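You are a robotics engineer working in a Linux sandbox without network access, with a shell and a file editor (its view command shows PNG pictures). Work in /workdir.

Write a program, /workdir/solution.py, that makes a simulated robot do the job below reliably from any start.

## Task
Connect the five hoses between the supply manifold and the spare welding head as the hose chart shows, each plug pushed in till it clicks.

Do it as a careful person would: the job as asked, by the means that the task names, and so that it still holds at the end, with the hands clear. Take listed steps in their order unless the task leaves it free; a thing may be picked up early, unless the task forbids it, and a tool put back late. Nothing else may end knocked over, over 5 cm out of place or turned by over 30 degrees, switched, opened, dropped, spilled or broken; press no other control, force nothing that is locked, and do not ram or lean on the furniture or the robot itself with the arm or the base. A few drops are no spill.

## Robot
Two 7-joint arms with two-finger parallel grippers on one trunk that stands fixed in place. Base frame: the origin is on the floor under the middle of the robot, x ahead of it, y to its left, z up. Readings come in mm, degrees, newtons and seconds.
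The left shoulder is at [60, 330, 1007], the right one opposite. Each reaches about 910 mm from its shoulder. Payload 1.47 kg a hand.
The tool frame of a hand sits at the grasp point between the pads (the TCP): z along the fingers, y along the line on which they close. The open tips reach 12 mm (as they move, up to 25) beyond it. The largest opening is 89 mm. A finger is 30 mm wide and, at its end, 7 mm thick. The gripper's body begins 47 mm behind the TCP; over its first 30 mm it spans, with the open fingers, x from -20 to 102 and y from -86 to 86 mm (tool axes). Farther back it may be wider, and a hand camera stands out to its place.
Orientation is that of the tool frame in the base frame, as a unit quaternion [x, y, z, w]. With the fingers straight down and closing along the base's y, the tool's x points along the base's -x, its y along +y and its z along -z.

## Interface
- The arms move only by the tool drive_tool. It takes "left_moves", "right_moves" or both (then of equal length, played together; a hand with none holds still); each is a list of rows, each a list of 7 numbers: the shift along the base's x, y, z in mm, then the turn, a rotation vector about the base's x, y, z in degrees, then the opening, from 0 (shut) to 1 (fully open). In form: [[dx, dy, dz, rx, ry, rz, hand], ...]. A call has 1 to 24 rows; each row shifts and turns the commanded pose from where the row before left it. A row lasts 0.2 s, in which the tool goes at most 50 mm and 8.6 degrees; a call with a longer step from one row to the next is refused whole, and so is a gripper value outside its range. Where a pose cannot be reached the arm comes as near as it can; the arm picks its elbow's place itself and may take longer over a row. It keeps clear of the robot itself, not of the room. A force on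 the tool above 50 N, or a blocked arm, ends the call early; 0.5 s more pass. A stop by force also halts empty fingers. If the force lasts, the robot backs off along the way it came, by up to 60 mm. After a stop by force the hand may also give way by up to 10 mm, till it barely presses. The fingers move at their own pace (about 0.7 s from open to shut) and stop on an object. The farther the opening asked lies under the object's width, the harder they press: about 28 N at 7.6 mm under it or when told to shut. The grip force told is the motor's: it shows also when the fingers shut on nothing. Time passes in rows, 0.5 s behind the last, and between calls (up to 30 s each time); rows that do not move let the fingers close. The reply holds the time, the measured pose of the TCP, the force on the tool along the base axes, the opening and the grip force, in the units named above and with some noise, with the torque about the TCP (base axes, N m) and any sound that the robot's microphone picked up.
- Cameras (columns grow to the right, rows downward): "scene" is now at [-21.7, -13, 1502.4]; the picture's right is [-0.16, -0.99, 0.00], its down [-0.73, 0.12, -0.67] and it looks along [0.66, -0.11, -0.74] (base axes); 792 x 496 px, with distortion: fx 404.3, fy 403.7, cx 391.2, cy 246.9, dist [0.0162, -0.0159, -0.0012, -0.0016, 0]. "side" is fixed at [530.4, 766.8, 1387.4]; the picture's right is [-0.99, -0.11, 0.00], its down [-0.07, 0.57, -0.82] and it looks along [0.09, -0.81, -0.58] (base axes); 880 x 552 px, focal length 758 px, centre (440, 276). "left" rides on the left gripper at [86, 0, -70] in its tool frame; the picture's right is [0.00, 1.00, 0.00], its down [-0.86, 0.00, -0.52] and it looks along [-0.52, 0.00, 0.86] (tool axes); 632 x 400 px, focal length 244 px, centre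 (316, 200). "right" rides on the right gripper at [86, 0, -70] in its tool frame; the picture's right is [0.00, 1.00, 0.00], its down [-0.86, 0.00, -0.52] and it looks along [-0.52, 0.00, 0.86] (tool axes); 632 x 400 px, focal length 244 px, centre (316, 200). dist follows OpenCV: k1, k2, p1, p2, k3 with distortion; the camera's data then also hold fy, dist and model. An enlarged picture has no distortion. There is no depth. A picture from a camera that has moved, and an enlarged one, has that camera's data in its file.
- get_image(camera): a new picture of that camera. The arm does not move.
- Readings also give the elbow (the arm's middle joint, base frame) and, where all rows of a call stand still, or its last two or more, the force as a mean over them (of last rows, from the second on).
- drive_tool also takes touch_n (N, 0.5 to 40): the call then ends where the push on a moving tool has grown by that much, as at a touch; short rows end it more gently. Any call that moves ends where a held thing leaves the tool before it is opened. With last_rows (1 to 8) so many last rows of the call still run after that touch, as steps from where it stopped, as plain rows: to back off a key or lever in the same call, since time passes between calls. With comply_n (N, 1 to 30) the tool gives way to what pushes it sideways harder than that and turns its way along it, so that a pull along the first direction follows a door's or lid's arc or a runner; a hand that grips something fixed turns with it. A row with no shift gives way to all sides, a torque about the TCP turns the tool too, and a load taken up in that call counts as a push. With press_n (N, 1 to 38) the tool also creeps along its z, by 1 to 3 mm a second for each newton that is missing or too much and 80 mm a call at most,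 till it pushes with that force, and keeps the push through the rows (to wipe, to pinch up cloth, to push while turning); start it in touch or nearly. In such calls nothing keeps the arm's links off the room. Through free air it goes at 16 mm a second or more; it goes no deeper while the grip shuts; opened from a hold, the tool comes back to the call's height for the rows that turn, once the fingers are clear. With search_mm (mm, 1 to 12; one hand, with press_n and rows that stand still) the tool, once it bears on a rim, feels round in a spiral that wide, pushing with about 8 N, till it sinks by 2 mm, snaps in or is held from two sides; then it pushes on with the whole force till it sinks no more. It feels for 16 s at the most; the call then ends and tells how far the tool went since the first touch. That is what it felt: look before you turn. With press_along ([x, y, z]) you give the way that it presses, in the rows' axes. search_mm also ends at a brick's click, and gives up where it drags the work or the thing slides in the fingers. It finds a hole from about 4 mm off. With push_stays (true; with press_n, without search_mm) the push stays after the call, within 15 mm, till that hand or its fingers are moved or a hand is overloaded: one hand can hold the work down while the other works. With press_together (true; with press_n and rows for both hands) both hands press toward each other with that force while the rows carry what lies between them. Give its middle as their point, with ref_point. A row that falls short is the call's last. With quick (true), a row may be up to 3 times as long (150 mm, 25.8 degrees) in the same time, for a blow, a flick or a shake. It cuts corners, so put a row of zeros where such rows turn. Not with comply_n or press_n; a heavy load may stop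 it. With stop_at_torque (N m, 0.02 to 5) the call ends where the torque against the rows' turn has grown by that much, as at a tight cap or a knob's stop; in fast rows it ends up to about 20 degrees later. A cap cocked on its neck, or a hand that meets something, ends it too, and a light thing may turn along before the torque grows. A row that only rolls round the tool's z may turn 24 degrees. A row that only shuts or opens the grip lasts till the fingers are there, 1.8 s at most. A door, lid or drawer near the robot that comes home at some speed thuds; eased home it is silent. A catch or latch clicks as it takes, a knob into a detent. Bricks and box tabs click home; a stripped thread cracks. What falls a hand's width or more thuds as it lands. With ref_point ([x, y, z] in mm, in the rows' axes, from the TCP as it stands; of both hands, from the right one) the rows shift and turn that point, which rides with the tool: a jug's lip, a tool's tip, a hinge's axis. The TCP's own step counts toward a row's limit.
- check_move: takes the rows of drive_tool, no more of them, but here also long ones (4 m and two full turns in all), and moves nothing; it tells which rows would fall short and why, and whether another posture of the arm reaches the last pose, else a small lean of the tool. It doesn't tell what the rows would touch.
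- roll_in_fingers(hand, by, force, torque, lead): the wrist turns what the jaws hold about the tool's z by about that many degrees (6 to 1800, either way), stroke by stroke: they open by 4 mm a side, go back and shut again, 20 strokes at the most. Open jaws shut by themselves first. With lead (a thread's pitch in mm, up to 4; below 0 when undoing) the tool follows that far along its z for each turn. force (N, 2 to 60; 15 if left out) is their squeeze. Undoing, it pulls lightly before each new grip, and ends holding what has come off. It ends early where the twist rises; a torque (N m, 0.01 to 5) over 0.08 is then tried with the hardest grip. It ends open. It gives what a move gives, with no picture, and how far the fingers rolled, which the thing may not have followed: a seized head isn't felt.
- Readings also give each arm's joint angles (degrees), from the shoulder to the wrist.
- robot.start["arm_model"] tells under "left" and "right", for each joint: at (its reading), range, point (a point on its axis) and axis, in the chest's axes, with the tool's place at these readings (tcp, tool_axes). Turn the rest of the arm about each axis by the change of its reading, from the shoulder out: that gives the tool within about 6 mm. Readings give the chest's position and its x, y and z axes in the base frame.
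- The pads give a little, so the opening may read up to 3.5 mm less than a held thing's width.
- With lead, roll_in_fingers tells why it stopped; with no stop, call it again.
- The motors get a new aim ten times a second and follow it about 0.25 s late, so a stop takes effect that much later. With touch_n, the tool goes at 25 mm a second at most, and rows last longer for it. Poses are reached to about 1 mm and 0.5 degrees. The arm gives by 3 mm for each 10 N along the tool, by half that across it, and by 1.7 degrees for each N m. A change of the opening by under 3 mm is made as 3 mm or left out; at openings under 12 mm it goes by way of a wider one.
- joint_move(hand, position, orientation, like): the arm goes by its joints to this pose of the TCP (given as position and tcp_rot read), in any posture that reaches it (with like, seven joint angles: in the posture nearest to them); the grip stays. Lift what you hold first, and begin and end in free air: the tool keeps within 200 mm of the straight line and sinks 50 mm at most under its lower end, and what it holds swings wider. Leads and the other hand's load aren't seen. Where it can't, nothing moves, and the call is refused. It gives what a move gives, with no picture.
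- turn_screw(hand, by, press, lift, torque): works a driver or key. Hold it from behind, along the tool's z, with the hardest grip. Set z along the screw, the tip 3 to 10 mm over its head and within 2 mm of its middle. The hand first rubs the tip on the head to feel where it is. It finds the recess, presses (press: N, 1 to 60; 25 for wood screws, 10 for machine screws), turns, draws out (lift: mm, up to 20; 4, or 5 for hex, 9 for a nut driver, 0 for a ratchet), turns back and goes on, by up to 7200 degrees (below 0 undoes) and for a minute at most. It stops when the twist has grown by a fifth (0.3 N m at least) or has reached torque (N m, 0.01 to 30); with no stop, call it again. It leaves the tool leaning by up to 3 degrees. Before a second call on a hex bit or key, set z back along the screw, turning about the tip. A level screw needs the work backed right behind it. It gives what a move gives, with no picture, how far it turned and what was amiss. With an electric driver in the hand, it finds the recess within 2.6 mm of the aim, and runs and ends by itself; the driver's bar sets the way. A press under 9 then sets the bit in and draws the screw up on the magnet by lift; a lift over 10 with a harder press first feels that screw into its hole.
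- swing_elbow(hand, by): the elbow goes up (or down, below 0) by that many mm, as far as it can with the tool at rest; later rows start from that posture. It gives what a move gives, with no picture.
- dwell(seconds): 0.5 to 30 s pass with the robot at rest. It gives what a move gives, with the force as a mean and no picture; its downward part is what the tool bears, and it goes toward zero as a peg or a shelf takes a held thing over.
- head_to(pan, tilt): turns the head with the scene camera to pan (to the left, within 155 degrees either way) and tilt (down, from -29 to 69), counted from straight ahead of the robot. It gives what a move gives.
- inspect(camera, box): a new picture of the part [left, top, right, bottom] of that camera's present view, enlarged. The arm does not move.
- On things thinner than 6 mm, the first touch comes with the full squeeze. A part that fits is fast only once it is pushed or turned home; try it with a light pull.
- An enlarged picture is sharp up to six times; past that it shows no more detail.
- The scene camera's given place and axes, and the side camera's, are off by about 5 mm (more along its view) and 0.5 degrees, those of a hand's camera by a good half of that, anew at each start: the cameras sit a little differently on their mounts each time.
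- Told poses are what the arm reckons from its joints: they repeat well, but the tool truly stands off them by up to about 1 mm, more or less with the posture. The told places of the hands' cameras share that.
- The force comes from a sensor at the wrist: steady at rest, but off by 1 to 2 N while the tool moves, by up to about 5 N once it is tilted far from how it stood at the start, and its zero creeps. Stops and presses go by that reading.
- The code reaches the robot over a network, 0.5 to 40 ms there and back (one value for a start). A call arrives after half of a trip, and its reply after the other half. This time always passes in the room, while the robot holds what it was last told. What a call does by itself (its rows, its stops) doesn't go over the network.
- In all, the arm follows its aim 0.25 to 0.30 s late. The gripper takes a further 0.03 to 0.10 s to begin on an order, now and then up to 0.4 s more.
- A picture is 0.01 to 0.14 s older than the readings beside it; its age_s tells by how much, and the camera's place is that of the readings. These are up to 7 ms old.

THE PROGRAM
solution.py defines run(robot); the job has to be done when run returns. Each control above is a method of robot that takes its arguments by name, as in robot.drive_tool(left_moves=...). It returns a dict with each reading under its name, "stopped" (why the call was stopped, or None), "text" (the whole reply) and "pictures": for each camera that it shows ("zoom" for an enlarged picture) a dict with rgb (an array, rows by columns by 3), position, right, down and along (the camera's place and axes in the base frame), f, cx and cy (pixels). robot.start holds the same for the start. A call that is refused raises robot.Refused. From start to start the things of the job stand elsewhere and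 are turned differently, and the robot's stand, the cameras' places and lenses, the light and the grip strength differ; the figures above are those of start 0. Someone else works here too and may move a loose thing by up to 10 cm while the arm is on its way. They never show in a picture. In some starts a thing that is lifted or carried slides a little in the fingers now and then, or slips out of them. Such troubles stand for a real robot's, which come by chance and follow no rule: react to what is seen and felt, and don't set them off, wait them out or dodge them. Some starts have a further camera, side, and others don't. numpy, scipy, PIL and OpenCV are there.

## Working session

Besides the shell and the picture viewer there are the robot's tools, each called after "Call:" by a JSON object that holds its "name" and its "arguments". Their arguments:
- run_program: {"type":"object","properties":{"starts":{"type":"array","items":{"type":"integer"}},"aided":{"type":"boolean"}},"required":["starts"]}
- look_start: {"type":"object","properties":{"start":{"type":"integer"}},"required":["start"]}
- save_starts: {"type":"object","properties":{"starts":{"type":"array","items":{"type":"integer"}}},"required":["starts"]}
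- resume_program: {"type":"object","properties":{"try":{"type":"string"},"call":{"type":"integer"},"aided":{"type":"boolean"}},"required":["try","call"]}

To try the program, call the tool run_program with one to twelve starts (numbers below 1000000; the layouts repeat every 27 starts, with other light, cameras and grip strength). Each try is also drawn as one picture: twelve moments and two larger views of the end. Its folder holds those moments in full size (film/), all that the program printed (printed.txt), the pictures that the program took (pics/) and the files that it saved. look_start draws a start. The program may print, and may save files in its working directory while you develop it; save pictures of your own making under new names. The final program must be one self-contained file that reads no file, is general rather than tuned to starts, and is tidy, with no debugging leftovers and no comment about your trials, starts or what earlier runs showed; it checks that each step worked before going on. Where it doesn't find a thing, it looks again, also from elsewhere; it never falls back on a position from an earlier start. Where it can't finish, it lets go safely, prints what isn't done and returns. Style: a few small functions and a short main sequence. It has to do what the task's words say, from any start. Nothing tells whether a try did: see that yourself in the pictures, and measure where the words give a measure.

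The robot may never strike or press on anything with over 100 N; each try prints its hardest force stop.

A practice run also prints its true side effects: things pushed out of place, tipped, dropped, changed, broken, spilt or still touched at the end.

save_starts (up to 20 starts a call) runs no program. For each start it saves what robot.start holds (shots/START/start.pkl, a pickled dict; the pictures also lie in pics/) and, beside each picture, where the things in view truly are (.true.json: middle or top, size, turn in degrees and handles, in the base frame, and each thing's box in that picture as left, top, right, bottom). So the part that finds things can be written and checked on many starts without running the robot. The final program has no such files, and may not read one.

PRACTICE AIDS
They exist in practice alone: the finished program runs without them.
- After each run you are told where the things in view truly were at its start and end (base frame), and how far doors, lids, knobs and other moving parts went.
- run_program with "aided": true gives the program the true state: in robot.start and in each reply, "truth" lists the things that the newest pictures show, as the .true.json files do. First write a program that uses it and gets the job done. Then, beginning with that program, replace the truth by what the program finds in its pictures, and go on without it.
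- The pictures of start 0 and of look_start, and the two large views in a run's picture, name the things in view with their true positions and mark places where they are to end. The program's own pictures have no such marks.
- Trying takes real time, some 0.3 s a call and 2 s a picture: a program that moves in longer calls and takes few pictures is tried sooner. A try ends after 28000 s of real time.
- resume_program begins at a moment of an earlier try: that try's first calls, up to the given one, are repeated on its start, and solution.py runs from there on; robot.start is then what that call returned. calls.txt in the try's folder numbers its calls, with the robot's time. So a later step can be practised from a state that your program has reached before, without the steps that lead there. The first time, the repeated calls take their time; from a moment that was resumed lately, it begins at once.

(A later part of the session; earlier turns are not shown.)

Call:
{"name": "run_program", "arguments": {"starts": [0,1,5,6,9,10,11,12,13,15,16], "aided": true}}

```text
start 0: the program ran to its end; ended at 35 s after 26 calls; force stops 0; side effects: none; picture: runs/024_start0/film.png
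truly, at the start (base frame, mm): blue hose middle [695.0, 156.0, 746.0]; blue hose plug middle [771.0, 22.0, 747.0], turned -30.0 degrees; blue hose plug middle [731.0, 43.0, 747.0], turned 149.0 degrees; red hose middle [672.0, -244.0, 744.0]; red hose plug middle [634.0, -102.0, 747.0], turned -150.0 degrees; red hose plug middle [673.0, -79.0, 747.0], turned 37.0 degrees; green hose middle [630.0, 154.0, 744.0]; green hose plug middle [686.0, -1.0, 747.0], turned -36.0 degrees; green hose plug middle [641.0, -11.0, 747.0], turned -126.0 degrees; yellow hose middle [570.0, -135.0, 744.0]; yellow hose plug middle [525.0, 23.0, 747.0], turned 48.0 degrees; yellow hose plug middle [570.0, 29.0, 747.0], turned 151.0 degrees; white hose middle [781.0, -374.0, 744.0]; white hose plug middle [625.0, -425.0, 747.0], turned -92.0 degrees; white hose plug middle [617.0, -380.0, 747.0], turned 100.0 degrees
truly, at the end (base frame, mm): blue hose middle [695.0, 156.0, 746.0]; blue hose plug middle [771.0, 22.0, 747.0], turned -30.0 degrees; blue hose plug middle [731.0, 43.0, 747.0], turned 149.0 degrees; red hose middle [672.0, -244.0, 744.0]; red hose plug middle [634.0, -102.0, 747.0], turned -150.0 degrees; red hose plug middle [673.0, -79.0, 747.0], turned 37.0 degrees; green hose middle [630.0, 154.0, 744.0]; green hose plug middle [686.0, -1.0, 747.0], turned -36.0 degrees; green hose plug middle [641.0, -11.0, 747.0], turned -126.0 degrees; yellow hose middle [570.0, -135.0, 744.0]; yellow hose plug middle [525.0, 23.0, 747.0], turned 48.0 degrees; yellow hose plug middle [570.0, 29.0, 747.0], turned 151.0 degrees; white hose middle [781.0, -374.0, 744.0]; white hose plug middle [625.0, -425.0, 747.0], turned -92.0 degrees; white hose plug middle [617.0, -380.0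, 747.0], turned 100.0 degrees
END calls 26 clock 34.3 real 52

start 1: the program ran to its end; ended at 33 s after 26 calls; force stops 0; side effects: none; picture: runs/024_start1/film.png
truly, at the start (base frame, mm): blue hose middle [622.0, 285.0, 744.0]; blue hose plug middle [690.0, 135.0, 747.0], turned -123.0 degrees; blue hose plug middle [646.0, 122.0, 747.0], turned -21.0 degrees; red hose middle [655.0, -107.0, 744.0]; red hose plug middle [576.0, 41.0, 747.0], turned -175.0 degrees; red hose plug middle [622.0, 46.0, 747.0], turned 7.0 degrees; green hose middle [528.0, 337.0, 744.0]; green hose plug middle [575.0, 179.0, 747.0], turned -131.0 degrees; green hose plug middle [529.0, 172.0, 747.0], turned -29.0 degrees; yellow hose middle [642.0, -200.0, 744.0]; yellow hose plug middle [556.0, -67.0, 747.0], turned -147.0 degrees; yellow hose plug middle [594.0, -40.0, 747.0], turned 37.0 degrees; white hose middle [762.0, -518.0, 744.0]; white hose plug middle [604.0, -469.0, 747.0], turned 66.0 degrees; white hose plug middle [624.0, -428.0, 747.0], turned 67.0 degrees
truly, at the end (base frame, mm): blue hose middle [622.0, 285.0, 744.0]; blue hose plug middle [690.0, 135.0, 747.0], turned -123.0 degrees; blue hose plug middle [646.0, 122.0, 747.0], turned -21.0 degrees; red hose middle [655.0, -107.0, 744.0]; red hose plug middle [576.0, 41.0, 747.0], turned -175.0 degrees; red hose plug middle [622.0, 46.0, 747.0], turned 7.0 degrees; green hose middle [528.0, 337.0, 744.0]; green hose plug middle [575.0, 179.0, 747.0], turned -131.0 degrees; green hose plug middle [529.0, 172.0, 747.0], turned -29.0 degrees; yellow hose middle [642.0, -200.0, 744.0]; yellow hose plug middle [556.0, -67.0, 747.0], turned -147.0 degrees; yellow hose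 plug middle [594.0, -40.0, 747.0], turned 37.0 degrees; white hose middle [762.0, -518.0, 744.0]; white hose plug middle [604.0, -469.0, 747.0], turned 66.0 degrees; white hose plug middle [624.0, -428.0, 747.0], turned 67.0 degrees
END calls 26 clock 33.0 real 48

start 5: the program ran to its end; ended at 34 s after 26 calls; force stops 0; side effects: none; picture: runs/024_start5/film.png
truly, at the start (base frame, mm): blue hose middle [701.0, 283.0, 744.0]; blue hose plug middle [688.0, 116.0, 747.0], turned -135.0 degrees; blue hose plug middle [645.0, 132.0, 747.0], turned 166.0 degrees; red hose middle [696.0, -224.0, 744.0]; red hose plug middle [647.0, -81.0, 747.0], turned -155.0 degrees; red hose plug middle [687.0, -58.0, 747.0], turned -179.0 degrees; green hose middle [512.0, 243.0, 743.0]; green hose plug middle [568.0, 88.0, 747.0], turned 12.0 degrees; green hose plug middle [523.0, 78.0, 747.0], turned 12.0 degrees; yellow hose middle [584.0, -223.0, 744.0]; yellow hose plug middle [543.0, -64.0, 747.0], turned 46.0 degrees; yellow hose plug middle [589.0, -59.0, 747.0], turned 149.0 degrees; white hose middle [722.0, -491.0, 744.0]; white hose plug middle [573.0, -421.0, 747.0], turned 84.0 degrees; white hose plug middle [598.0, -382.0, 747.0], turned -160.0 degrees
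truly, at the end (base frame, mm): blue hose middle [701.0, 283.0, 744.0]; blue hose plug middle [688.0, 116.0, 747.0], turned -135.0 degrees; blue hose plug middle [645.0, 132.0, 747.0], turned 166.0 degrees; red hose middle [696.0, -224.0, 744.0]; red hose plug middle [647.0, -81.0, 747.0], turned -155.0 degrees; red hose plug middle [687.0, -58.0, 747.0], turned -179.0 degrees; green hose middle [512.0, 243.0, 743.0]; green hose plug middle [568.0, 88.0, 747.0], turned 12.0 degrees; green hose plug middle [523.0, 78.0, 747.0], turned 12.0 degrees; yellow hose middle [584.0, -223.0, 744.0]; yellow hose plug middle [543.0, -64.0, 747.0], turned 46.0 degrees; yellow hose plug middle [589.0, -59.0, 747.0], turned 149.0 degrees; white hose middle [722.0, -491.0, 744.0]; white hose plug middle [573.0, -421.0, 747.0], turned 84.0 degrees; white hose plug middle [598.0, -382.0, 747.0], turned -160.0 degrees
END calls 26 clock 33.8 real 52

start 6: the program ran to its end; ended at 35 s after 26 calls; force stops 0; side effects: none; picture: runs/024_start6/film.png
truly, at the start (base frame, mm): blue hose middle [709.0, 242.0, 744.0]; blue hose plug middle [716.0, 74.0, 747.0], turned -23.0 degrees; blue hose plug middle [673.0, 90.0, 747.0], turned 160.0 degrees; red hose middle [603.0, -122.0, 744.0]; red hose plug middle [552.0, 36.0, 747.0], turned 168.0 degrees; red hose plug middle [597.0, 28.0, 747.0], turned -9.0 degrees; green hose middle [504.0, 268.0, 743.0]; green hose plug middle [560.0, 113.0, 747.0], turned 12.0 degrees; green hose plug middle [515.0, 103.0, 747.0], turned 13.0 degrees; yellow hose middle [535.0, -241.0, 744.0]; yellow hose plug middle [525.0, -76.0, 747.0], turned 161.0 degrees; yellow hose plug middle [571.0, -80.0, 747.0], turned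 -4.0 degrees; white hose middle [804.0, -371.0, 744.0]; white hose plug middle [671.0, -468.0, 747.0], turned 158.0 degrees; white hose plug middle [649.0, -428.0, 747.0], turned -99.0 degrees
truly, at the end (base frame, mm): blue hose middle [709.0, 242.0, 744.0]; blue hose plug middle [716.0, 74.0, 747.0], turned -23.0 degrees; blue hose plug middle [673.0, 90.0, 747.0], turned 160.0 degrees; red hose middle [603.0, -122.0, 744.0]; red hose plug middle [552.0, 36.0, 747.0], turned 168.0 degrees; red hose plug middle [597.0, 28.0, 747.0], turned -9.0 degrees; green hose middle [504.0, 268.0, 743.0]; green hose plug middle [560.0, 113.0, 747.0], turned 12.0 degrees; green hose plug middle [515.0, 103.0, 747.0], turned 13.0 degrees; yellow hose middle [535.0, -241.0, 744.0]; yellow hose plug middle [525.0, -76.0, 747.0], turned 161.0 degrees; yellow hose plug middle [571.0, -80.0, 747.0], turned -4.0 degrees; white hose middle [804.0, -371.0, 744.0]; white hose plug middle [671.0, -468.0, 747.0], turned 158.0 degrees; white hose plug middle [649.0, -428.0, 747.0], turned -99.0 degrees
END calls 26 clock 34.3 real 45

start 9: the program ran to its end; ended at 32 s after 26 calls; force stops 0; side effects: none; picture: runs/024_start9/film.png
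truly, at the start (base frame, mm): blue hose middle [709.0, 196.0, 744.0]; blue hose plug middle [706.0, 29.0, 747.0], turned -31.0 degrees; blue hose plug middle [666.0, 52.0, 747.0], turned 151.0 degrees; red hose middle [587.0, -153.0, 744.0]; red hose plug middle [565.0, 11.0, 747.0], turned 173.0 degrees; red hose plug middle [611.0, 10.0, 747.0], turned 142.0 degrees; green hose middle [563.0, 359.0, 744.0]; green hose plug middle [589.0, 196.0, 747.0], turned -139.0 degrees; green hose plug middle [543.0, 195.0, 747.0], turned -36.0 degrees; yellow hose middle [553.0, -229.0, 745.0]; yellow hose plug middle [537.0, -65.0, 747.0], turned -1.0 degrees; yellow hose plug middle [577.0, -67.0, 747.0], turned -3.0 degrees; white hose middle [774.0, -458.0, 744.0]; white hose plug middle [611.0, -436.0, 747.0], turned 114.0 degrees; white hose plug middle [623.0, -392.0, 747.0], turned -143.0 degrees
truly, at the end (base frame, mm): blue hose middle [709.0, 196.0, 744.0]; blue hose plug middle [706.0, 29.0, 747.0], turned -31.0 degrees; blue hose plug middle [666.0, 52.0, 747.0], turned 151.0 degrees; red hose middle [587.0, -153.0, 744.0]; red hose plug middle [565.0, 11.0, 747.0], turned 173.0 degrees; red hose plug middle [611.0, 10.0, 747.0], turned 142.0 degrees; green hose middle [563.0, 359.0, 744.0]; green hose plug middle [589.0, 196.0, 747.0], turned -139.0 degrees; green hose plug middle [543.0, 195.0, 747.0], turned -36.0 degrees; yellow hose middle [553.0, -229.0, 745.0]; yellow hose plug middle [537.0, -65.0, 747.0], turned -1.0 degrees; yellow hose plug middle [577.0, -67.0, 747.0], turned -3.0 degrees; white hose middle [774.0, -458.0, 744.0]; white hose plug middle [611.0, -436.0, 747.0], turned 114.0 degrees; white hose plug middle [623.0, -392.0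, 747.0], turned -143.0 degrees
END calls 26 clock 31.6 real 42

start 10: the program ran to its end; ended at 34 s after 26 calls; force stops 0; side effects: none; picture: runs/024_start10/film.png
truly, at the start (base frame, mm): blue hose middle [691.0, 252.0, 744.0]; blue hose plug middle [697.0, 87.0, 747.0], turned -146.0 degrees; blue hose plug middle [651.0, 92.0, 747.0], turned -43.0 degrees; red hose middle [621.0, -210.0, 744.0]; red hose plug middle [623.0, -45.0, 747.0], turned 31.0 degrees; red hose plug middle [669.0, -52.0, 747.0], turned 134.0 degrees; green hose middle [538.0, 213.0, 744.0]; green hose plug middle [581.0, 54.0, 747.0], turned -133.0 degrees; green hose plug middle [536.0, 48.0, 747.0], turned -30.0 degrees; yellow hose middle [513.0, -215.0, 744.0]; yellow hose plug middle [514.0, -50.0, 747.0], turned -8.0 degrees; yellow hose plug middle [560.0, -57.0, 747.0], turned -8.0 degrees; white hose middle [814.0, -349.0, 744.0]; white hose plug middle [695.0, -463.0, 747.0], turned 166.0 degrees; white hose plug middle [668.0, -426.0, 747.0], turned -91.0 degrees
truly, at the end (base frame, mm): blue hose middle [691.0, 252.0, 744.0]; blue hose plug middle [697.0, 87.0, 747.0], turned -146.0 degrees; blue hose plug middle [651.0, 92.0, 747.0], turned -43.0 degrees; red hose middle [621.0, -210.0, 744.0]; red hose plug middle [623.0, -45.0, 747.0], turned 31.0 degrees; red hose plug middle [669.0, -52.0, 747.0], turned 134.0 degrees; green hose middle [538.0, 213.0, 744.0]; green hose plug middle [581.0, 54.0, 747.0], turned -133.0 degrees; green hose plug middle [536.0, 48.0, 747.0], turned -30.0 degrees; yellow hose middle [513.0, -215.0, 744.0]; yellow hose plug middle [514.0, -50.0, 747.0], turned -8.0 degrees; yellow hose plug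 middle [560.0, -57.0, 747.0], turned -8.0 degrees; white hose middle [814.0, -349.0, 744.0]; white hose plug middle [695.0, -463.0, 747.0], turned 166.0 degrees; white hose plug middle [668.0, -426.0, 747.0], turned -91.0 degrees
END calls 26 clock 33.3 real 51

start 11: the program ran to its end; ended at 32 s after 26 calls; force stops 0; side effects: none; picture: runs/024_start11/film.png
truly, at the start (base frame, mm): blue hose middle [574.0, 207.0, 744.0]; blue hose plug middle [661.0, 67.0, 747.0], turned -116.0 degrees; blue hose plug middle [618.0, 48.0, 747.0], turned -14.0 degrees; red hose middle [687.0, -181.0, 744.0]; red hose plug middle [626.0, -41.0, 747.0], turned -150.0 degrees; red hose plug middle [665.0, -17.0, 747.0], turned -169.0 degrees; green hose middle [700.0, 384.0, 744.0]; green hose plug middle [697.0, 219.0, 747.0], turned -149.0 degrees; green hose plug middle [652.0, 226.0, 747.0], turned -46.0 degrees; yellow hose middle [574.0, -91.0, 744.0]; yellow hose plug middle [515.0, 63.0, 747.0], turned 136.0 degrees; yellow hose plug middle [560.0, 73.0, 747.0], turned 82.0 degrees; white hose middle [751.0, -412.0, 744.0]; white hose plug middle [600.0, -478.0, 747.0], turned 146.0 degrees; white hose plug middle [588.0, -434.0, 747.0], turned -112.0 degrees
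truly, at the end (base frame, mm): blue hose middle [574.0, 207.0, 744.0]; blue hose plug middle [661.0, 67.0, 747.0], turned -116.0 degrees; blue hose plug middle [618.0, 48.0, 747.0], turned -14.0 degrees; red hose middle [687.0, -181.0, 744.0]; red hose plug middle [626.0, -41.0, 747.0], turned -150.0 degrees; red hose plug middle [665.0, -17.0, 747.0], turned -169.0 degrees; green hose middle [700.0, 384.0, 744.0]; green hose plug middle [697.0, 219.0, 747.0], turned -149.0 degrees; green hose plug middle [652.0, 226.0, 747.0], turned -46.0 degrees; yellow hose middle [574.0, -91.0, 744.0]; yellow hose plug middle [515.0, 63.0, 747.0], turned 136.0 degrees; yellow hose plug middle [560.0, 73.0, 747.0], turned 82.0 degrees; white hose middle [751.0, -412.0, 744.0]; white hose plug middle [600.0, -478.0, 747.0], turned 146.0 degrees; white hose plug middle [588.0, -434.0, 747.0], turned -112.0 degrees
END calls 26 clock 31.8 real 43

start 12: the program ran to its end; ended at 32 s after 26 calls; force stops 0; side effects: none; picture: runs/024_start12/film.png
truly, at the start (base frame, mm): blue hose middle [706.0, 203.0, 744.0]; blue hose plug middle [705.0, 36.0, 747.0], turned -27.0 degrees; blue hose plug middle [663.0, 55.0, 747.0], turned 156.0 degrees; red hose middle [522.0, -144.0, 744.0]; red hose plug middle [517.0, 21.0, 747.0], turned 34.0 degrees; red hose plug middle [563.0, 16.0, 747.0], turned 136.0 degrees; green hose middle [488.0, 393.0, 735.0]; green hose plug middle [558.0, 246.0, 747.0], turned 20.0 degrees; green hose plug middle [514.0, 231.0, 747.0], turned 19.0 degrees; yellow hose middle [591.0, -282.0, 744.0]; yellow hose plug middle [592.0, -120.0, 747.0], turned 166.0 degrees; yellow hose plug middle [638.0, -122.0, 747.0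], turned 140.0 degrees; white hose middle [784.0, -392.0, 744.0]; white hose plug middle [625.0, -435.0, 747.0], turned 146.0 degrees; white hose plug middle [620.0, -389.0, 747.0], turned 103.0 degrees
truly, at the end (base frame, mm): blue hose middle [706.0, 203.0, 744.0]; blue hose plug middle [705.0, 36.0, 747.0], turned -27.0 degrees; blue hose plug middle [663.0, 55.0, 747.0], turned 156.0 degrees; red hose middle [522.0, -144.0, 744.0]; red hose plug middle [517.0, 21.0, 747.0], turned 34.0 degrees; red hose plug middle [563.0, 16.0, 747.0], turned 136.0 degrees; green hose middle [488.0, 393.0, 735.0]; green hose plug middle [558.0, 246.0, 747.0], turned 20.0 degrees; green hose plug middle [514.0, 231.0, 747.0], turned 19.0 degrees; yellow hose middle [591.0, -282.0, 744.0]; yellow hose plug middle [592.0, -120.0, 747.0], turned 166.0 degrees; yellow hose plug middle [638.0, -122.0, 747.0], turned 140.0 degrees; white hose middle [784.0, -392.0, 744.0]; white hose plug middle [625.0, -435.0, 747.0], turned 146.0 degrees; white hose plug middle [620.0, -389.0, 747.0], turned 103.0 degrees
END calls 26 clock 31.8 real 47

start 13: the program ran to its end; ended at 32 s after 26 calls; force stops 0; side effects: none; picture: runs/024_start13/film.png
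truly, at the start (base frame, mm): blue hose middle [684.0, 296.0, 744.0]; blue hose plug middle [695.0, 131.0, 747.0], turned -144.0 degrees; blue hose plug middle [649.0, 135.0, 747.0], turned -41.0 degrees; red hose middle [662.0, -139.0, 744.0]; red hose plug middle [671.0, 25.0, 747.0], turned 29.0 degrees; red hose plug middle [716.0, 16.0, 747.0], turned 131.0 degrees; green hose middle [585.0, 203.0, 744.0]; green hose plug middle [586.0, 38.0, 747.0], turned -148.0 degrees; green hose plug middle [540.0, 44.0, 747.0], turned -45.0 degrees; yellow hose middle [570.0, -196.0, 744.0]; yellow hose plug middle [582.0, -32.0, 747.0], turned 28.0 degrees; yellow hose plug middle [627.0, -42.0, 747.0], turned 131.0 degrees; white hose middle [724.0, -396.0, 744.0]; white hose plug middle [564.0, -434.0, 747.0], turned 136.0 degrees; white hose plug middle [560.0, -389.0, 747.0], turned -122.0 degrees
truly, at the end (base frame, mm): blue hose middle [684.0, 296.0, 744.0]; blue hose plug middle [695.0, 131.0, 747.0], turned -144.0 degrees; blue hose plug middle [649.0, 135.0, 747.0], turned -41.0 degrees; red hose middle [662.0, -139.0, 744.0]; red hose plug middle [671.0, 25.0, 747.0], turned 29.0 degrees; red hose plug middle [716.0, 16.0, 747.0], turned 131.0 degrees; green hose middle [585.0, 203.0, 744.0]; green hose plug middle [586.0, 38.0, 747.0], turned -148.0 degrees; green hose plug middle [540.0, 44.0, 747.0], turned -45.0 degrees; yellow hose middle [570.0, -196.0, 744.0]; yellow hose plug middle [582.0, -32.0, 747.0], turned 28.0 degrees; yellow hose plug middle [627.0, -42.0, 747.0], turned 131.0 degrees; white hose middle [724.0, -396.0, 744.0]; white hose plug middle [564.0, -434.0, 747.0], turned 136.0 degrees; white hose plug middle [560.0, -389.0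, 747.0], turned -122.0 degrees
END calls 26 clock 31.9 real 48

start 15: the program ran to its end; ended at 33 s after 26 calls; force stops 0; side effects: none; picture: runs/024_start15/film.png
truly, at the start (base frame, mm): blue hose middle [650.0, 192.0, 744.0]; blue hose plug middle [694.0, 32.0, 747.0], turned 5.0 degrees; blue hose plug middle [647.0, 28.0, 747.0], turned 6.0 degrees; red hose middle [598.0, -118.0, 745.0]; red hose plug middle [532.0, 33.0, 747.0], turned -166.0 degrees; red hose plug middle [576.0, 45.0, 747.0], turned -164.0 degrees; green hose middle [628.0, 389.0, 744.0]; green hose plug middle [556.0, 243.0, 747.0], turned 149.0 degrees; green hose plug middle [541.0, 251.0, 747.0], turned -176.0 degrees; yellow hose middle [596.0, -203.0, 744.0]; yellow hose plug middle [537.0, -50.0, 747.0], turned -175.0 degrees; yellow hose plug middle [582.0, -39.0, 747.0], turned 17.0 degrees; white hose middle [761.0, -314.0, 744.0]; white hose plug middle [629.0, -401.0, 747.0], turned -55.0 degrees; white hose plug middle [601.0, -364.0, 747.0], turned 132.0 degrees
truly, at the end (base frame, mm): blue hose middle [650.0, 192.0, 744.0]; blue hose plug middle [694.0, 32.0, 747.0], turned 5.0 degrees; blue hose plug middle [647.0, 28.0, 747.0], turned 6.0 degrees; red hose middle [598.0, -118.0, 745.0]; red hose plug middle [532.0, 33.0, 747.0], turned -166.0 degrees; red hose plug middle [576.0, 45.0, 747.0], turned -164.0 degrees; green hose middle [628.0, 389.0, 744.0]; green hose plug middle [556.0, 243.0, 747.0], turned 149.0 degrees; green hose plug middle [541.0, 251.0, 747.0], turned -176.0 degrees; yellow hose middle [596.0, -203.0, 744.0]; yellow hose plug middle [537.0, -50.0, 747.0], turned -175.0 degrees; yellow hose plug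 middle [582.0, -39.0, 747.0], turned 17.0 degrees; white hose middle [761.0, -314.0, 744.0]; white hose plug middle [629.0, -401.0, 747.0], turned -55.0 degrees; white hose plug middle [601.0, -364.0, 747.0], turned 132.0 degrees
END calls 26 clock 32.9 real 48

start 16: the program ran to its end; ended at 33 s after 26 calls; force stops 0; side effects: none; picture: runs/024_start16/film.png
truly, at the start (base frame, mm): blue hose middle [689.0, 164.0, 748.0]; blue hose plug middle [758.0, 13.0, 747.0], turned 9.0 degrees; blue hose plug middle [713.0, 5.0, 747.0], turned 126.0 degrees; red hose middle [558.0, -142.0, 746.0]; red hose plug middle [543.0, 21.0, 747.0], turned -8.0 degrees; red hose plug middle [589.0, 13.0, 747.0], turned 170.0 degrees; green hose middle [669.0, 269.0, 744.0]; green hose plug middle [686.0, 104.0, 747.0], turned -21.0 degrees; green hose plug middle [645.0, 124.0, 747.0], turned 155.0 degrees; yellow hose middle [600.0, -232.0, 744.0]; yellow hose plug middle [540.0, -78.0, 747.0], turned 159.0 degrees; yellow hose plug middle [585.0, -67.0, 747.0], turned 15.0 degrees; white hose middle [736.0, -346.0, 744.0]; white hose plug middle [616.0, -457.0, 747.0], turned -67.0 degrees; white hose plug middle [588.0, -421.0, 747.0], turned -77.0 degrees
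truly, at the end (base frame, mm): blue hose middle [689.0, 164.0, 748.0]; blue hose plug middle [758.0, 13.0, 747.0], turned 9.0 degrees; blue hose plug middle [713.0, 5.0, 747.0], turned 126.0 degrees; red hose middle [558.0, -142.0, 746.0]; red hose plug middle [543.0, 21.0, 747.0], turned -8.0 degrees; red hose plug middle [589.0, 13.0, 747.0], turned 170.0 degrees; green hose middle [669.0, 269.0, 744.0]; green hose plug middle [686.0, 104.0, 747.0], turned -21.0 degrees; green hose plug middle [645.0, 124.0, 747.0], turned 155.0 degrees; yellow hose middle [600.0, -232.0, 744.0]; yellow hose plug middle [540.0, -78.0, 747.0], turned 159.0 degrees; yellow hose plug middle [585.0, -67.0, 747.0], turned 15.0 degrees; white hose middle [736.0, -346.0, 744.0]; white hose plug middle [616.0, -457.0, 747.0], turned -67.0 degrees; white hose plug middle [588.0, -421.0, 747.0], turned -77.0 degrees
END calls 26 clock 32.7 real 49
```

Call:
{"name": "run_program", "arguments": {"starts": [17,18,19,20,21,22,23,24,25,26], "aided": true}}

```text
start 17: the program ran to its end; ended at 31 s after 26 calls; force stops 0; side effects: none; picture: runs/025_start17/film.png
truly, at the start (base frame, mm): blue hose middle [708.0, 357.0, 745.0]; blue hose plug middle [694.0, 191.0, 747.0], turned 171.0 degrees; blue hose plug middle [680.0, 202.0, 747.0], turned 179.0 degrees; red hose middle [713.0, -209.0, 786.0]; red hose plug middle [653.0, -84.0, 747.0], turned 32.0 degrees; red hose plug middle [693.0, -60.0, 747.0], turned 31.0 degrees; green hose middle [653.0, 316.0, 746.0]; green hose plug middle [583.0, 173.0, 749.0], turned 123.0 degrees; green hose plug middle [556.0, 186.0, 747.0], turned 141.0 degrees; yellow hose middle [626.0, -225.0, 744.0]; yellow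 hose plug middle [538.0, -85.0, 747.0], turned 152.0 degrees; yellow hose plug middle [581.0, -66.0, 747.0], turned 89.0 degrees; white hose middle [700.0, -384.0, 744.0]; white hose plug middle [544.0, -436.0, 747.0], turned -132.0 degrees; white hose plug middle [535.0, -390.0, 747.0], turned 165.0 degrees
truly, at the end (base frame, mm): blue hose middle [708.0, 357.0, 745.0]; blue hose plug middle [694.0, 191.0, 747.0], turned 171.0 degrees; blue hose plug middle [680.0, 202.0, 747.0], turned 179.0 degrees; red hose middle [713.0, -209.0, 786.0]; red hose plug middle [653.0, -84.0, 747.0], turned 32.0 degrees; red hose plug middle [693.0, -60.0, 747.0], turned 31.0 degrees; green hose middle [653.0, 316.0, 746.0]; green hose plug middle [583.0, 173.0, 749.0], turned 123.0 degrees; green hose plug middle [556.0, 186.0, 747.0], turned 141.0 degrees; yellow hose middle [626.0, -225.0, 744.0]; yellow hose plug middle [538.0, -85.0, 747.0], turned 152.0 degrees; yellow hose plug middle [581.0, -66.0, 747.0], turned 89.0 degrees; white hose middle [700.0, -384.0, 744.0]; white hose plug middle [544.0, -436.0, 747.0], turned -132.0 degrees; white hose plug middle [535.0, -390.0, 747.0], turned 165.0 degrees
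END calls 26 clock 31.3 real 45

start 18: the program ran to its end; ended at 35 s after 26 calls; force stops 0; side effects: none; picture: runs/025_start18/film.png
truly, at the start (base frame, mm): blue hose middle [618.0, 164.0, 744.0]; blue hose plug middle [727.0, 43.0, 747.0], turned 28.0 degrees; blue hose plug middle [691.0, 14.0, 747.0], turned -51.0 degrees; red hose middle [670.0, -119.0, 744.0]; red hose plug middle [580.0, 19.0, 747.0], turned 136.0 degrees; red hose plug middle [621.0, 38.0, 747.0], turned 114.0 degrees; green hose middle [489.0, 298.0, 736.0]; green hose plug middle [561.0, 151.0, 747.0], turned 19.0 degrees; green hose plug middle [516.0, 136.0, 747.0], turned 20.0 degrees; yellow hose middle [538.0, -259.0, 744.0]; yellow hose plug middle [527.0, -95.0, 747.0], turned 36.0 degrees; yellow hose plug middle [573.0, -98.0, 747.0], turned 139.0 degrees; white hose middle [813.0, -355.0, 744.0]; white hose plug middle [695.0, -469.0, 747.0], turned 166.0 degrees; white hose plug middle [668.0, -432.0, 747.0], turned -91.0 degrees
truly, at the end (base frame, mm): blue hose middle [618.0, 164.0, 744.0]; blue hose plug middle [727.0, 43.0, 747.0], turned 28.0 degrees; blue hose plug middle [691.0, 14.0, 747.0], turned -51.0 degrees; red hose middle [670.0, -119.0, 744.0]; red hose plug middle [580.0, 19.0, 747.0], turned 136.0 degrees; red hose plug middle [621.0, 38.0, 747.0], turned 114.0 degrees; green hose middle [489.0, 298.0, 736.0]; green hose plug middle [561.0, 151.0, 747.0], turned 19.0 degrees; green hose plug middle [516.0, 136.0, 747.0], turned 20.0 degrees; yellow hose middle [538.0, -259.0, 744.0]; yellow hose plug middle [527.0, -95.0, 747.0], turned 36.0 degrees; yellow hose plug middle [573.0, -98.0, 747.0], turned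 139.0 degrees; white hose middle [813.0, -355.0, 744.0]; white hose plug middle [695.0, -469.0, 747.0], turned 166.0 degrees; white hose plug middle [668.0, -432.0, 747.0], turned -91.0 degrees
END calls 26 clock 35.0 real 53

start 19: the program ran to its end; ended at 34 s after 26 calls; force stops 0; side effects: none; picture: runs/025_start19/film.png
truly, at the start (base frame, mm): blue hose middle [612.0, 336.0, 744.0]; blue hose plug middle [663.0, 179.0, 747.0], turned -130.0 degrees; blue hose plug middle [618.0, 171.0, 747.0], turned -27.0 degrees; red hose middle [686.0, -54.0, 745.0]; red hose plug middle [637.0, 54.0, 747.0], turned 5.0 degrees; red hose plug middle [683.0, 58.0, 747.0], turned -175.0 degrees; green hose middle [526.0, 213.0, 744.0]; green hose plug middle [572.0, 55.0, 747.0], turned -132.0 degrees; green hose plug middle [526.0, 48.0, 747.0], turned -29.0 degrees; yellow hose middle [701.0, -172.0, 750.0]; yellow hose plug middle [653.0, -32.0, 748.0], turned 24.0 degrees; yellow hose plug middle [691.0, -7.0, 747.0], turned 11.0 degrees; white hose middle [719.0, -346.0, 744.0]; white hose plug middle [575.0, -426.0, 747.0], turned -90.0 degrees; white hose plug middle [558.0, -383.0, 747.0], turned 136.0 degrees
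truly, at the end (base frame, mm): blue hose middle [612.0, 336.0, 744.0]; blue hose plug middle [663.0, 179.0, 747.0], turned -130.0 degrees; blue hose plug middle [618.0, 171.0, 747.0], turned -27.0 degrees; red hose middle [686.0, -54.0, 745.0]; red hose plug middle [637.0, 54.0, 747.0], turned 5.0 degrees; red hose plug middle [683.0, 58.0, 747.0], turned -175.0 degrees; green hose middle [526.0, 213.0, 744.0]; green hose plug middle [572.0, 55.0, 747.0], turned -132.0 degrees; green hose plug middle [526.0, 48.0, 747.0], turned -29.0 degrees; yellow hose middle [701.0, -172.0, 750.0]; yellow hose plug middle [653.0, -32.0, 748.0], turned 24.0 degrees; yellow hose plug middle [691.0, -7.0, 747.0], turned 11.0 degrees; white hose middle [719.0, -346.0, 744.0]; white hose plug middle [575.0, -426.0, 747.0], turned -90.0 degrees; white hose plug middle [558.0, -383.0, 747.0], turned 136.0 degrees
END calls 26 clock 34.0 real 51

start 20: the program ran to its end; ended at 33 s after 26 calls; force stops 0; side effects: none; picture: runs/025_start20/film.png
truly, at the start (base frame, mm): blue hose middle [569.0, 306.0, 744.0]; blue hose plug middle [663.0, 170.0, 747.0], turned 25.0 degrees; blue hose plug middle [637.0, 160.0, 747.0], turned 32.0 degrees; red hose middle [594.0, -157.0, 744.0]; red hose plug middle [620.0, 6.0, 747.0], turned -5.0 degrees; red hose plug middle [663.0, -8.0, 747.0], turned 154.0 degrees; green hose middle [504.0, 280.0, 746.0]; green hose plug middle [535.0, 122.0, 747.0], turned -166.0 degrees; green hose plug middle [501.0, 119.0, 749.0], turned 147.0 degrees; yellow hose middle [559.0, -259.0, 748.0]; yellow hose plug middle [527.0, -99.0, 747.0], turned -175.0 degrees; yellow hose plug middle [569.0, -95.0, 747.0], turned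 -137.0 degrees; white hose middle [697.0, -442.0, 744.0]; white hose plug middle [533.0, -425.0, 747.0], turned 96.0 degrees; white hose plug middle [544.0, -380.0, 747.0], turned -106.0 degrees
truly, at the end (base frame, mm): blue hose middle [569.0, 306.0, 744.0]; blue hose plug middle [663.0, 170.0, 747.0], turned 25.0 degrees; blue hose plug middle [637.0, 160.0, 747.0], turned 32.0 degrees; red hose middle [594.0, -157.0, 744.0]; red hose plug middle [620.0, 6.0, 747.0], turned -5.0 degrees; red hose plug middle [663.0, -8.0, 747.0], turned 154.0 degrees; green hose middle [504.0, 280.0, 746.0]; green hose plug middle [535.0, 122.0, 747.0], turned -166.0 degrees; green hose plug middle [501.0, 119.0, 749.0], turned 147.0 degrees; yellow hose middle [559.0, -259.0, 748.0]; yellow hose plug middle [527.0, -99.0, 747.0], turned -175.0 degrees; yellow hose plug middle [569.0, -95.0, 747.0], turned -137.0 degrees; white hose middle [697.0, -442.0, 744.0]; white hose plug middle [533.0, -425.0, 747.0], turned 96.0 degrees; white hose plug middle [544.0, -380.0, 747.0], turned -106.0 degrees
END calls 26 clock 32.6 real 50

start 21: the program ran to its end; ended at 32 s after 26 calls; force stops 0; side effects: none; picture: runs/025_start21/film.png
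truly, at the start (base frame, mm): blue hose middle [652.0, 204.0, 746.0]; blue hose plug middle [710.0, 49.0, 747.0], turned -167.0 degrees; blue hose plug middle [666.0, 40.0, 747.0], turned -168.0 degrees; red hose middle [668.0, -255.0, 744.0]; red hose plug middle [643.0, -92.0, 747.0], turned 41.0 degrees; red hose plug middle [689.0, -92.0, 747.0], turned 144.0 degrees; green hose middle [640.0, 276.0, 746.0]; green hose plug middle [547.0, 142.0, 747.0], turned 19.0 degrees; green hose plug middle [534.0, 152.0, 747.0], turned -34.0 degrees; yellow hose middle [498.0, -176.0, 741.0]; yellow hose plug middle [561.0, -24.0, 747.0], turned -31.0 degrees; yellow hose plug middle [600.0, -47.0, 747.0], turned -31.0 degrees; white hose middle [793.0, -340.0, 744.0]; white hose plug middle [672.0, -452.0, 747.0], turned 165.0 degrees; white hose plug middle [646.0, -415.0, 747.0], turned -92.0 degrees
truly, at the end (base frame, mm): blue hose middle [652.0, 204.0, 746.0]; blue hose plug middle [710.0, 49.0, 747.0], turned -167.0 degrees; blue hose plug middle [666.0, 40.0, 747.0], turned -168.0 degrees; red hose middle [668.0, -255.0, 744.0]; red hose plug middle [643.0, -92.0, 747.0], turned 41.0 degrees; red hose plug middle [689.0, -92.0, 747.0], turned 144.0 degrees; green hose middle [640.0, 276.0, 746.0]; green hose plug middle [547.0, 142.0, 747.0], turned 19.0 degrees; green hose plug middle [534.0, 152.0, 747.0], turned -34.0 degrees; yellow hose middle [498.0, -176.0, 741.0]; yellow hose plug middle [561.0, -24.0, 747.0], turned -31.0 degrees; yellow hose plug middle [600.0, -47.0, 747.0], turned -31.0 degrees; white hose middle [793.0, -340.0, 744.0]; white hose plug middle [672.0, -452.0, 747.0], turned 165.0 degrees; white hose plug middle [646.0, -415.0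, 747.0], turned -92.0 degrees
END calls 26 clock 32.0 real 46

start 22: the program ran to its end; ended at 33 s after 26 calls; force stops 0; side effects: none; picture: runs/025_start22/film.png
truly, at the start (base frame, mm): blue hose middle [709.0, 254.0, 744.0]; blue hose plug middle [709.0, 86.0, 747.0], turned -27.0 degrees; blue hose plug middle [667.0, 105.0, 747.0], turned 158.0 degrees; red hose middle [591.0, -116.0, 745.0]; red hose plug middle [646.0, 38.0, 747.0], turned 153.0 degrees; red hose plug middle [688.0, 18.0, 747.0], turned 152.0 degrees; green hose middle [581.0, 372.0, 744.0]; green hose plug middle [589.0, 207.0, 747.0], turned -145.0 degrees; green hose plug middle [543.0, 211.0, 747.0], turned -42.0 degrees; yellow hose middle [561.0, -196.0, 748.0]; yellow hose plug middle [498.0, -43.0, 747.0], turned -164.0 degrees; yellow hose plug middle [543.0, -33.0, 747.0], turned -141.0 degrees; white hose middle [750.0, -348.0, 744.0]; white hose plug middle [611.0, -436.0, 747.0], turned 154.0 degrees; white hose plug middle [592.0, -394.0, 747.0], turned -103.0 degrees
truly, at the end (base frame, mm): blue hose middle [709.0, 254.0, 744.0]; blue hose plug middle [709.0, 86.0, 747.0], turned -27.0 degrees; blue hose plug middle [667.0, 105.0, 747.0], turned 158.0 degrees; red hose middle [591.0, -116.0, 745.0]; red hose plug middle [646.0, 38.0, 747.0], turned 153.0 degrees; red hose plug middle [688.0, 18.0, 747.0], turned 152.0 degrees; green hose middle [581.0, 372.0, 744.0]; green hose plug middle [589.0, 207.0, 747.0], turned -145.0 degrees; green hose plug middle [543.0, 211.0, 747.0], turned -42.0 degrees; yellow hose middle [561.0, -196.0, 748.0]; yellow hose plug middle [498.0, -43.0, 747.0], turned -164.0 degrees; yellow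 hose plug middle [543.0, -33.0, 747.0], turned -141.0 degrees; white hose middle [750.0, -348.0, 744.0]; white hose plug middle [611.0, -436.0, 747.0], turned 154.0 degrees; white hose plug middle [592.0, -394.0, 747.0], turned -103.0 degrees
END calls 26 clock 32.4 real 52

start 23: the program ran to its end; ended at 36 s after 27 calls; force stops 0; side effects: none; picture: runs/025_start23/film.png
truly, at the start (base frame, mm): blue hose middle [624.0, 196.0, 745.0]; blue hose plug middle [690.0, 43.0, 747.0], turned 3.0 degrees; blue hose plug middle [644.0, 36.0, 747.0], turned 7.0 degrees; red hose middle [696.0, -213.0, 747.0]; red hose plug middle [641.0, -74.0, 747.0], turned -154.0 degrees; red hose plug middle [679.0, -48.0, 748.0], turned -176.0 degrees; green hose middle [530.0, 230.0, 743.0]; green hose plug middle [639.0, 106.0, 747.0], turned 32.0 degrees; green hose plug middle [601.0, 81.0, 747.0], turned 33.0 degrees; yellow hose middle [621.0, -264.0, 744.0]; yellow hose plug middle [547.0, -116.0, 747.0], turned 89.0 degrees; yellow hose plug middle [591.0, -102.0, 747.0], turned -171.0 degrees; white hose middle [741.0, -414.0, 744.0]; white hose plug middle [586.0, -470.0, 747.0], turned -131.0 degrees; white hose plug middle [576.0, -425.0, 747.0], turned 168.0 degrees
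truly, at the end (base frame, mm): blue hose middle [624.0, 196.0, 745.0]; blue hose plug middle [690.0, 43.0, 747.0], turned 3.0 degrees; blue hose plug middle [644.0, 36.0, 747.0], turned 7.0 degrees; red hose middle [696.0, -213.0, 747.0]; red hose plug middle [641.0, -74.0, 747.0], turned -154.0 degrees; red hose plug middle [679.0, -48.0, 748.0], turned -176.0 degrees; green hose middle [530.0, 230.0, 743.0]; green hose plug middle [639.0, 106.0, 747.0], turned 32.0 degrees; green hose plug middle [601.0, 81.0, 747.0], turned 33.0 degrees; yellow hose middle [621.0, -264.0, 744.0]; yellow hose plug middle [547.0, -116.0, 747.0], turned 89.0 degrees; yellow hose plug middle [591.0, -102.0, 747.0], turned -171.0 degrees; white hose middle [741.0, -414.0, 744.0]; white hose plug middle [586.0, -470.0, 747.0], turned -131.0 degrees; white hose plug middle [576.0, -425.0, 747.0], turned 168.0 degrees
END calls 27 clock 35.6 real 53

start 24: the program ran to its end; ended at 32 s after 26 calls; force stops 0; side effects: none; picture: runs/025_start24/film.png
truly, at the start (base frame, mm): blue hose middle [656.0, 199.0, 744.0]; blue hose plug middle [684.0, 37.0, 747.0], turned -138.0 degrees; blue hose plug middle [638.0, 35.0, 747.0], turned -35.0 degrees; red hose middle [686.0, -184.0, 748.0]; red hose plug middle [650.0, -51.0, 747.0], turned -148.0 degrees; red hose plug middle [641.0, -21.0, 748.0], turned -50.0 degrees; green hose middle [528.0, 259.0, 744.0]; green hose plug middle [568.0, 99.0, 747.0], turned -134.0 degrees; green hose plug middle [523.0, 94.0, 747.0], turned -31.0 degrees; yellow hose middle [579.0, -157.0, 744.0]; yellow hose plug middle [517.0, -4.0, 747.0], turned 141.0 degrees; yellow hose plug middle [561.0, 7.0, 747.0],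 turned 83.0 degrees; white hose middle [782.0, -462.0, 744.0]; white hose plug middle [617.0, -471.0, 747.0], turned 125.0 degrees; white hose plug middle [621.0, -425.0, 747.0], turned -132.0 degrees
truly, at the end (base frame, mm): blue hose middle [656.0, 199.0, 744.0]; blue hose plug middle [684.0, 37.0, 747.0], turned -138.0 degrees; blue hose plug middle [638.0, 35.0, 747.0], turned -35.0 degrees; red hose middle [686.0, -184.0, 748.0]; red hose plug middle [650.0, -51.0, 747.0], turned -148.0 degrees; red hose plug middle [641.0, -21.0, 748.0], turned -50.0 degrees; green hose middle [528.0, 259.0, 744.0]; green hose plug middle [568.0, 99.0, 747.0], turned -134.0 degrees; green hose plug middle [523.0, 94.0, 747.0], turned -31.0 degrees; yellow hose middle [579.0, -157.0, 744.0]; yellow hose plug middle [517.0, -4.0, 747.0], turned 141.0 degrees; yellow hose plug middle [561.0, 7.0, 747.0], turned 83.0 degrees; white hose middle [782.0, -462.0, 744.0]; white hose plug middle [617.0, -471.0, 747.0], turned 125.0 degrees; white hose plug middle [621.0, -425.0, 747.0], turned -132.0 degrees
END calls 26 clock 32.1 real 49

start 25: the program ran to its end; ended at 34 s after 26 calls; force stops 0; side effects: none; picture: runs/025_start25/film.png
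truly, at the start (base frame, mm): blue hose middle [701.0, 182.0, 744.0]; blue hose plug middle [733.0, 20.0, 747.0], turned -137.0 degrees; blue hose plug middle [687.0, 18.0, 747.0], turned -34.0 degrees; red hose middle [586.0, -213.0, 744.0]; red hose plug middle [650.0, -61.0, 747.0], turned 151.0 degrees; red hose plug middle [663.0, -73.0, 747.0], turned 160.0 degrees; green hose middle [524.0, 265.0, 744.0]; green hose plug middle [578.0, 109.0, 747.0], turned -10.0 degrees; green hose plug middle [533.0, 101.0, 747.0], turned 6.0 degrees; yellow hose middle [529.0, -222.0, 746.0]; yellow hose plug middle [521.0, -57.0, 747.0], turned -3.0 degrees; yellow hose plug middle [535.0, -63.0, 747.0], turned 7.0 degrees; white hose middle [698.0, -470.0, 744.0]; white hose plug middle [541.0, -423.0, 747.0], turned 154.0 degrees; white hose plug middle [560.0, -382.0, 747.0], turned 170.0 degrees
truly, at the end (base frame, mm): blue hose middle [701.0, 182.0, 744.0]; blue hose plug middle [733.0, 20.0, 747.0], turned -137.0 degrees; blue hose plug middle [687.0, 18.0, 747.0], turned -34.0 degrees; red hose middle [586.0, -213.0, 744.0]; red hose plug middle [650.0, -61.0, 747.0], turned 151.0 degrees; red hose plug middle [663.0, -73.0, 747.0], turned 160.0 degrees; green hose middle [524.0, 265.0, 744.0]; green hose plug middle [578.0, 109.0, 747.0], turned -10.0 degrees; green hose plug middle [533.0, 101.0, 747.0], turned 6.0 degrees; yellow hose middle [529.0, -222.0, 746.0]; yellow hose plug middle [521.0, -57.0, 747.0], turned -3.0 degrees; yellow hose plug middle [535.0, -63.0, 747.0], turned 7.0 degrees; white hose middle [698.0, -470.0, 744.0]; white hose plug middle [541.0, -423.0, 747.0], turned 154.0 degrees; white hose plug middle [560.0, -382.0, 747.0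], turned 170.0 degrees
END calls 26 clock 34.2 real 52

start 26: the program ran to its end; ended at 35 s after 26 calls; force stops 0; side effects: none; picture: runs/025_start26/film.png
truly, at the start (base frame, mm): blue hose middle [609.0, 227.0, 748.0]; blue hose plug middle [704.0, 94.0, 747.0], turned 21.0 degrees; blue hose plug middle [663.0, 73.0, 747.0], turned 27.0 degrees; red hose middle [620.0, -228.0, 745.0]; red hose plug middle [659.0, -70.0, 747.0], turned 75.0 degrees; red hose plug middle [683.0, -81.0, 749.0], turned -135.0 degrees; green hose middle [622.0, 352.0, 744.0]; green hose plug middle [595.0, 189.0, 747.0], turned -102.0 degrees; green hose plug middle [552.0, 203.0, 747.0], turned -175.0 degrees; yellow hose middle [521.0, -65.0, 743.0]; yellow hose plug middle [565.0, 98.0, 747.0], turned -20.0 degrees; yellow hose plug middle [604.0, 72.0, 747.0], turned -20.0 degrees; white hose middle [782.0, -369.0, 744.0]; white hose plug middle [646.0, -463.0, 747.0], turned 157.0 degrees; white hose plug middle [626.0, -421.0, 747.0], turned -101.0 degrees
truly, at the end (base frame, mm): blue hose middle [609.0, 227.0, 748.0]; blue hose plug middle [704.0, 94.0, 747.0], turned 21.0 degrees; blue hose plug middle [663.0, 73.0, 747.0], turned 27.0 degrees; red hose middle [620.0, -228.0, 745.0]; red hose plug middle [659.0, -70.0, 747.0], turned 75.0 degrees; red hose plug middle [683.0, -81.0, 749.0], turned -135.0 degrees; green hose middle [622.0, 352.0, 744.0]; green hose plug middle [595.0, 189.0, 747.0], turned -102.0 degrees; green hose plug middle [552.0, 203.0, 747.0], turned -175.0 degrees; yellow hose middle [521.0, -65.0, 743.0]; yellow hose plug middle [565.0, 98.0, 747.0], turned -20.0 degrees; yellow hose plug middle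 [604.0, 72.0, 747.0], turned -20.0 degrees; white hose middle [782.0, -369.0, 744.0]; white hose plug middle [646.0, -463.0, 747.0], turned 157.0 degrees; white hose plug middle [626.0, -421.0, 747.0], turned -101.0 degrees
END calls 26 clock 34.7 real 52
```

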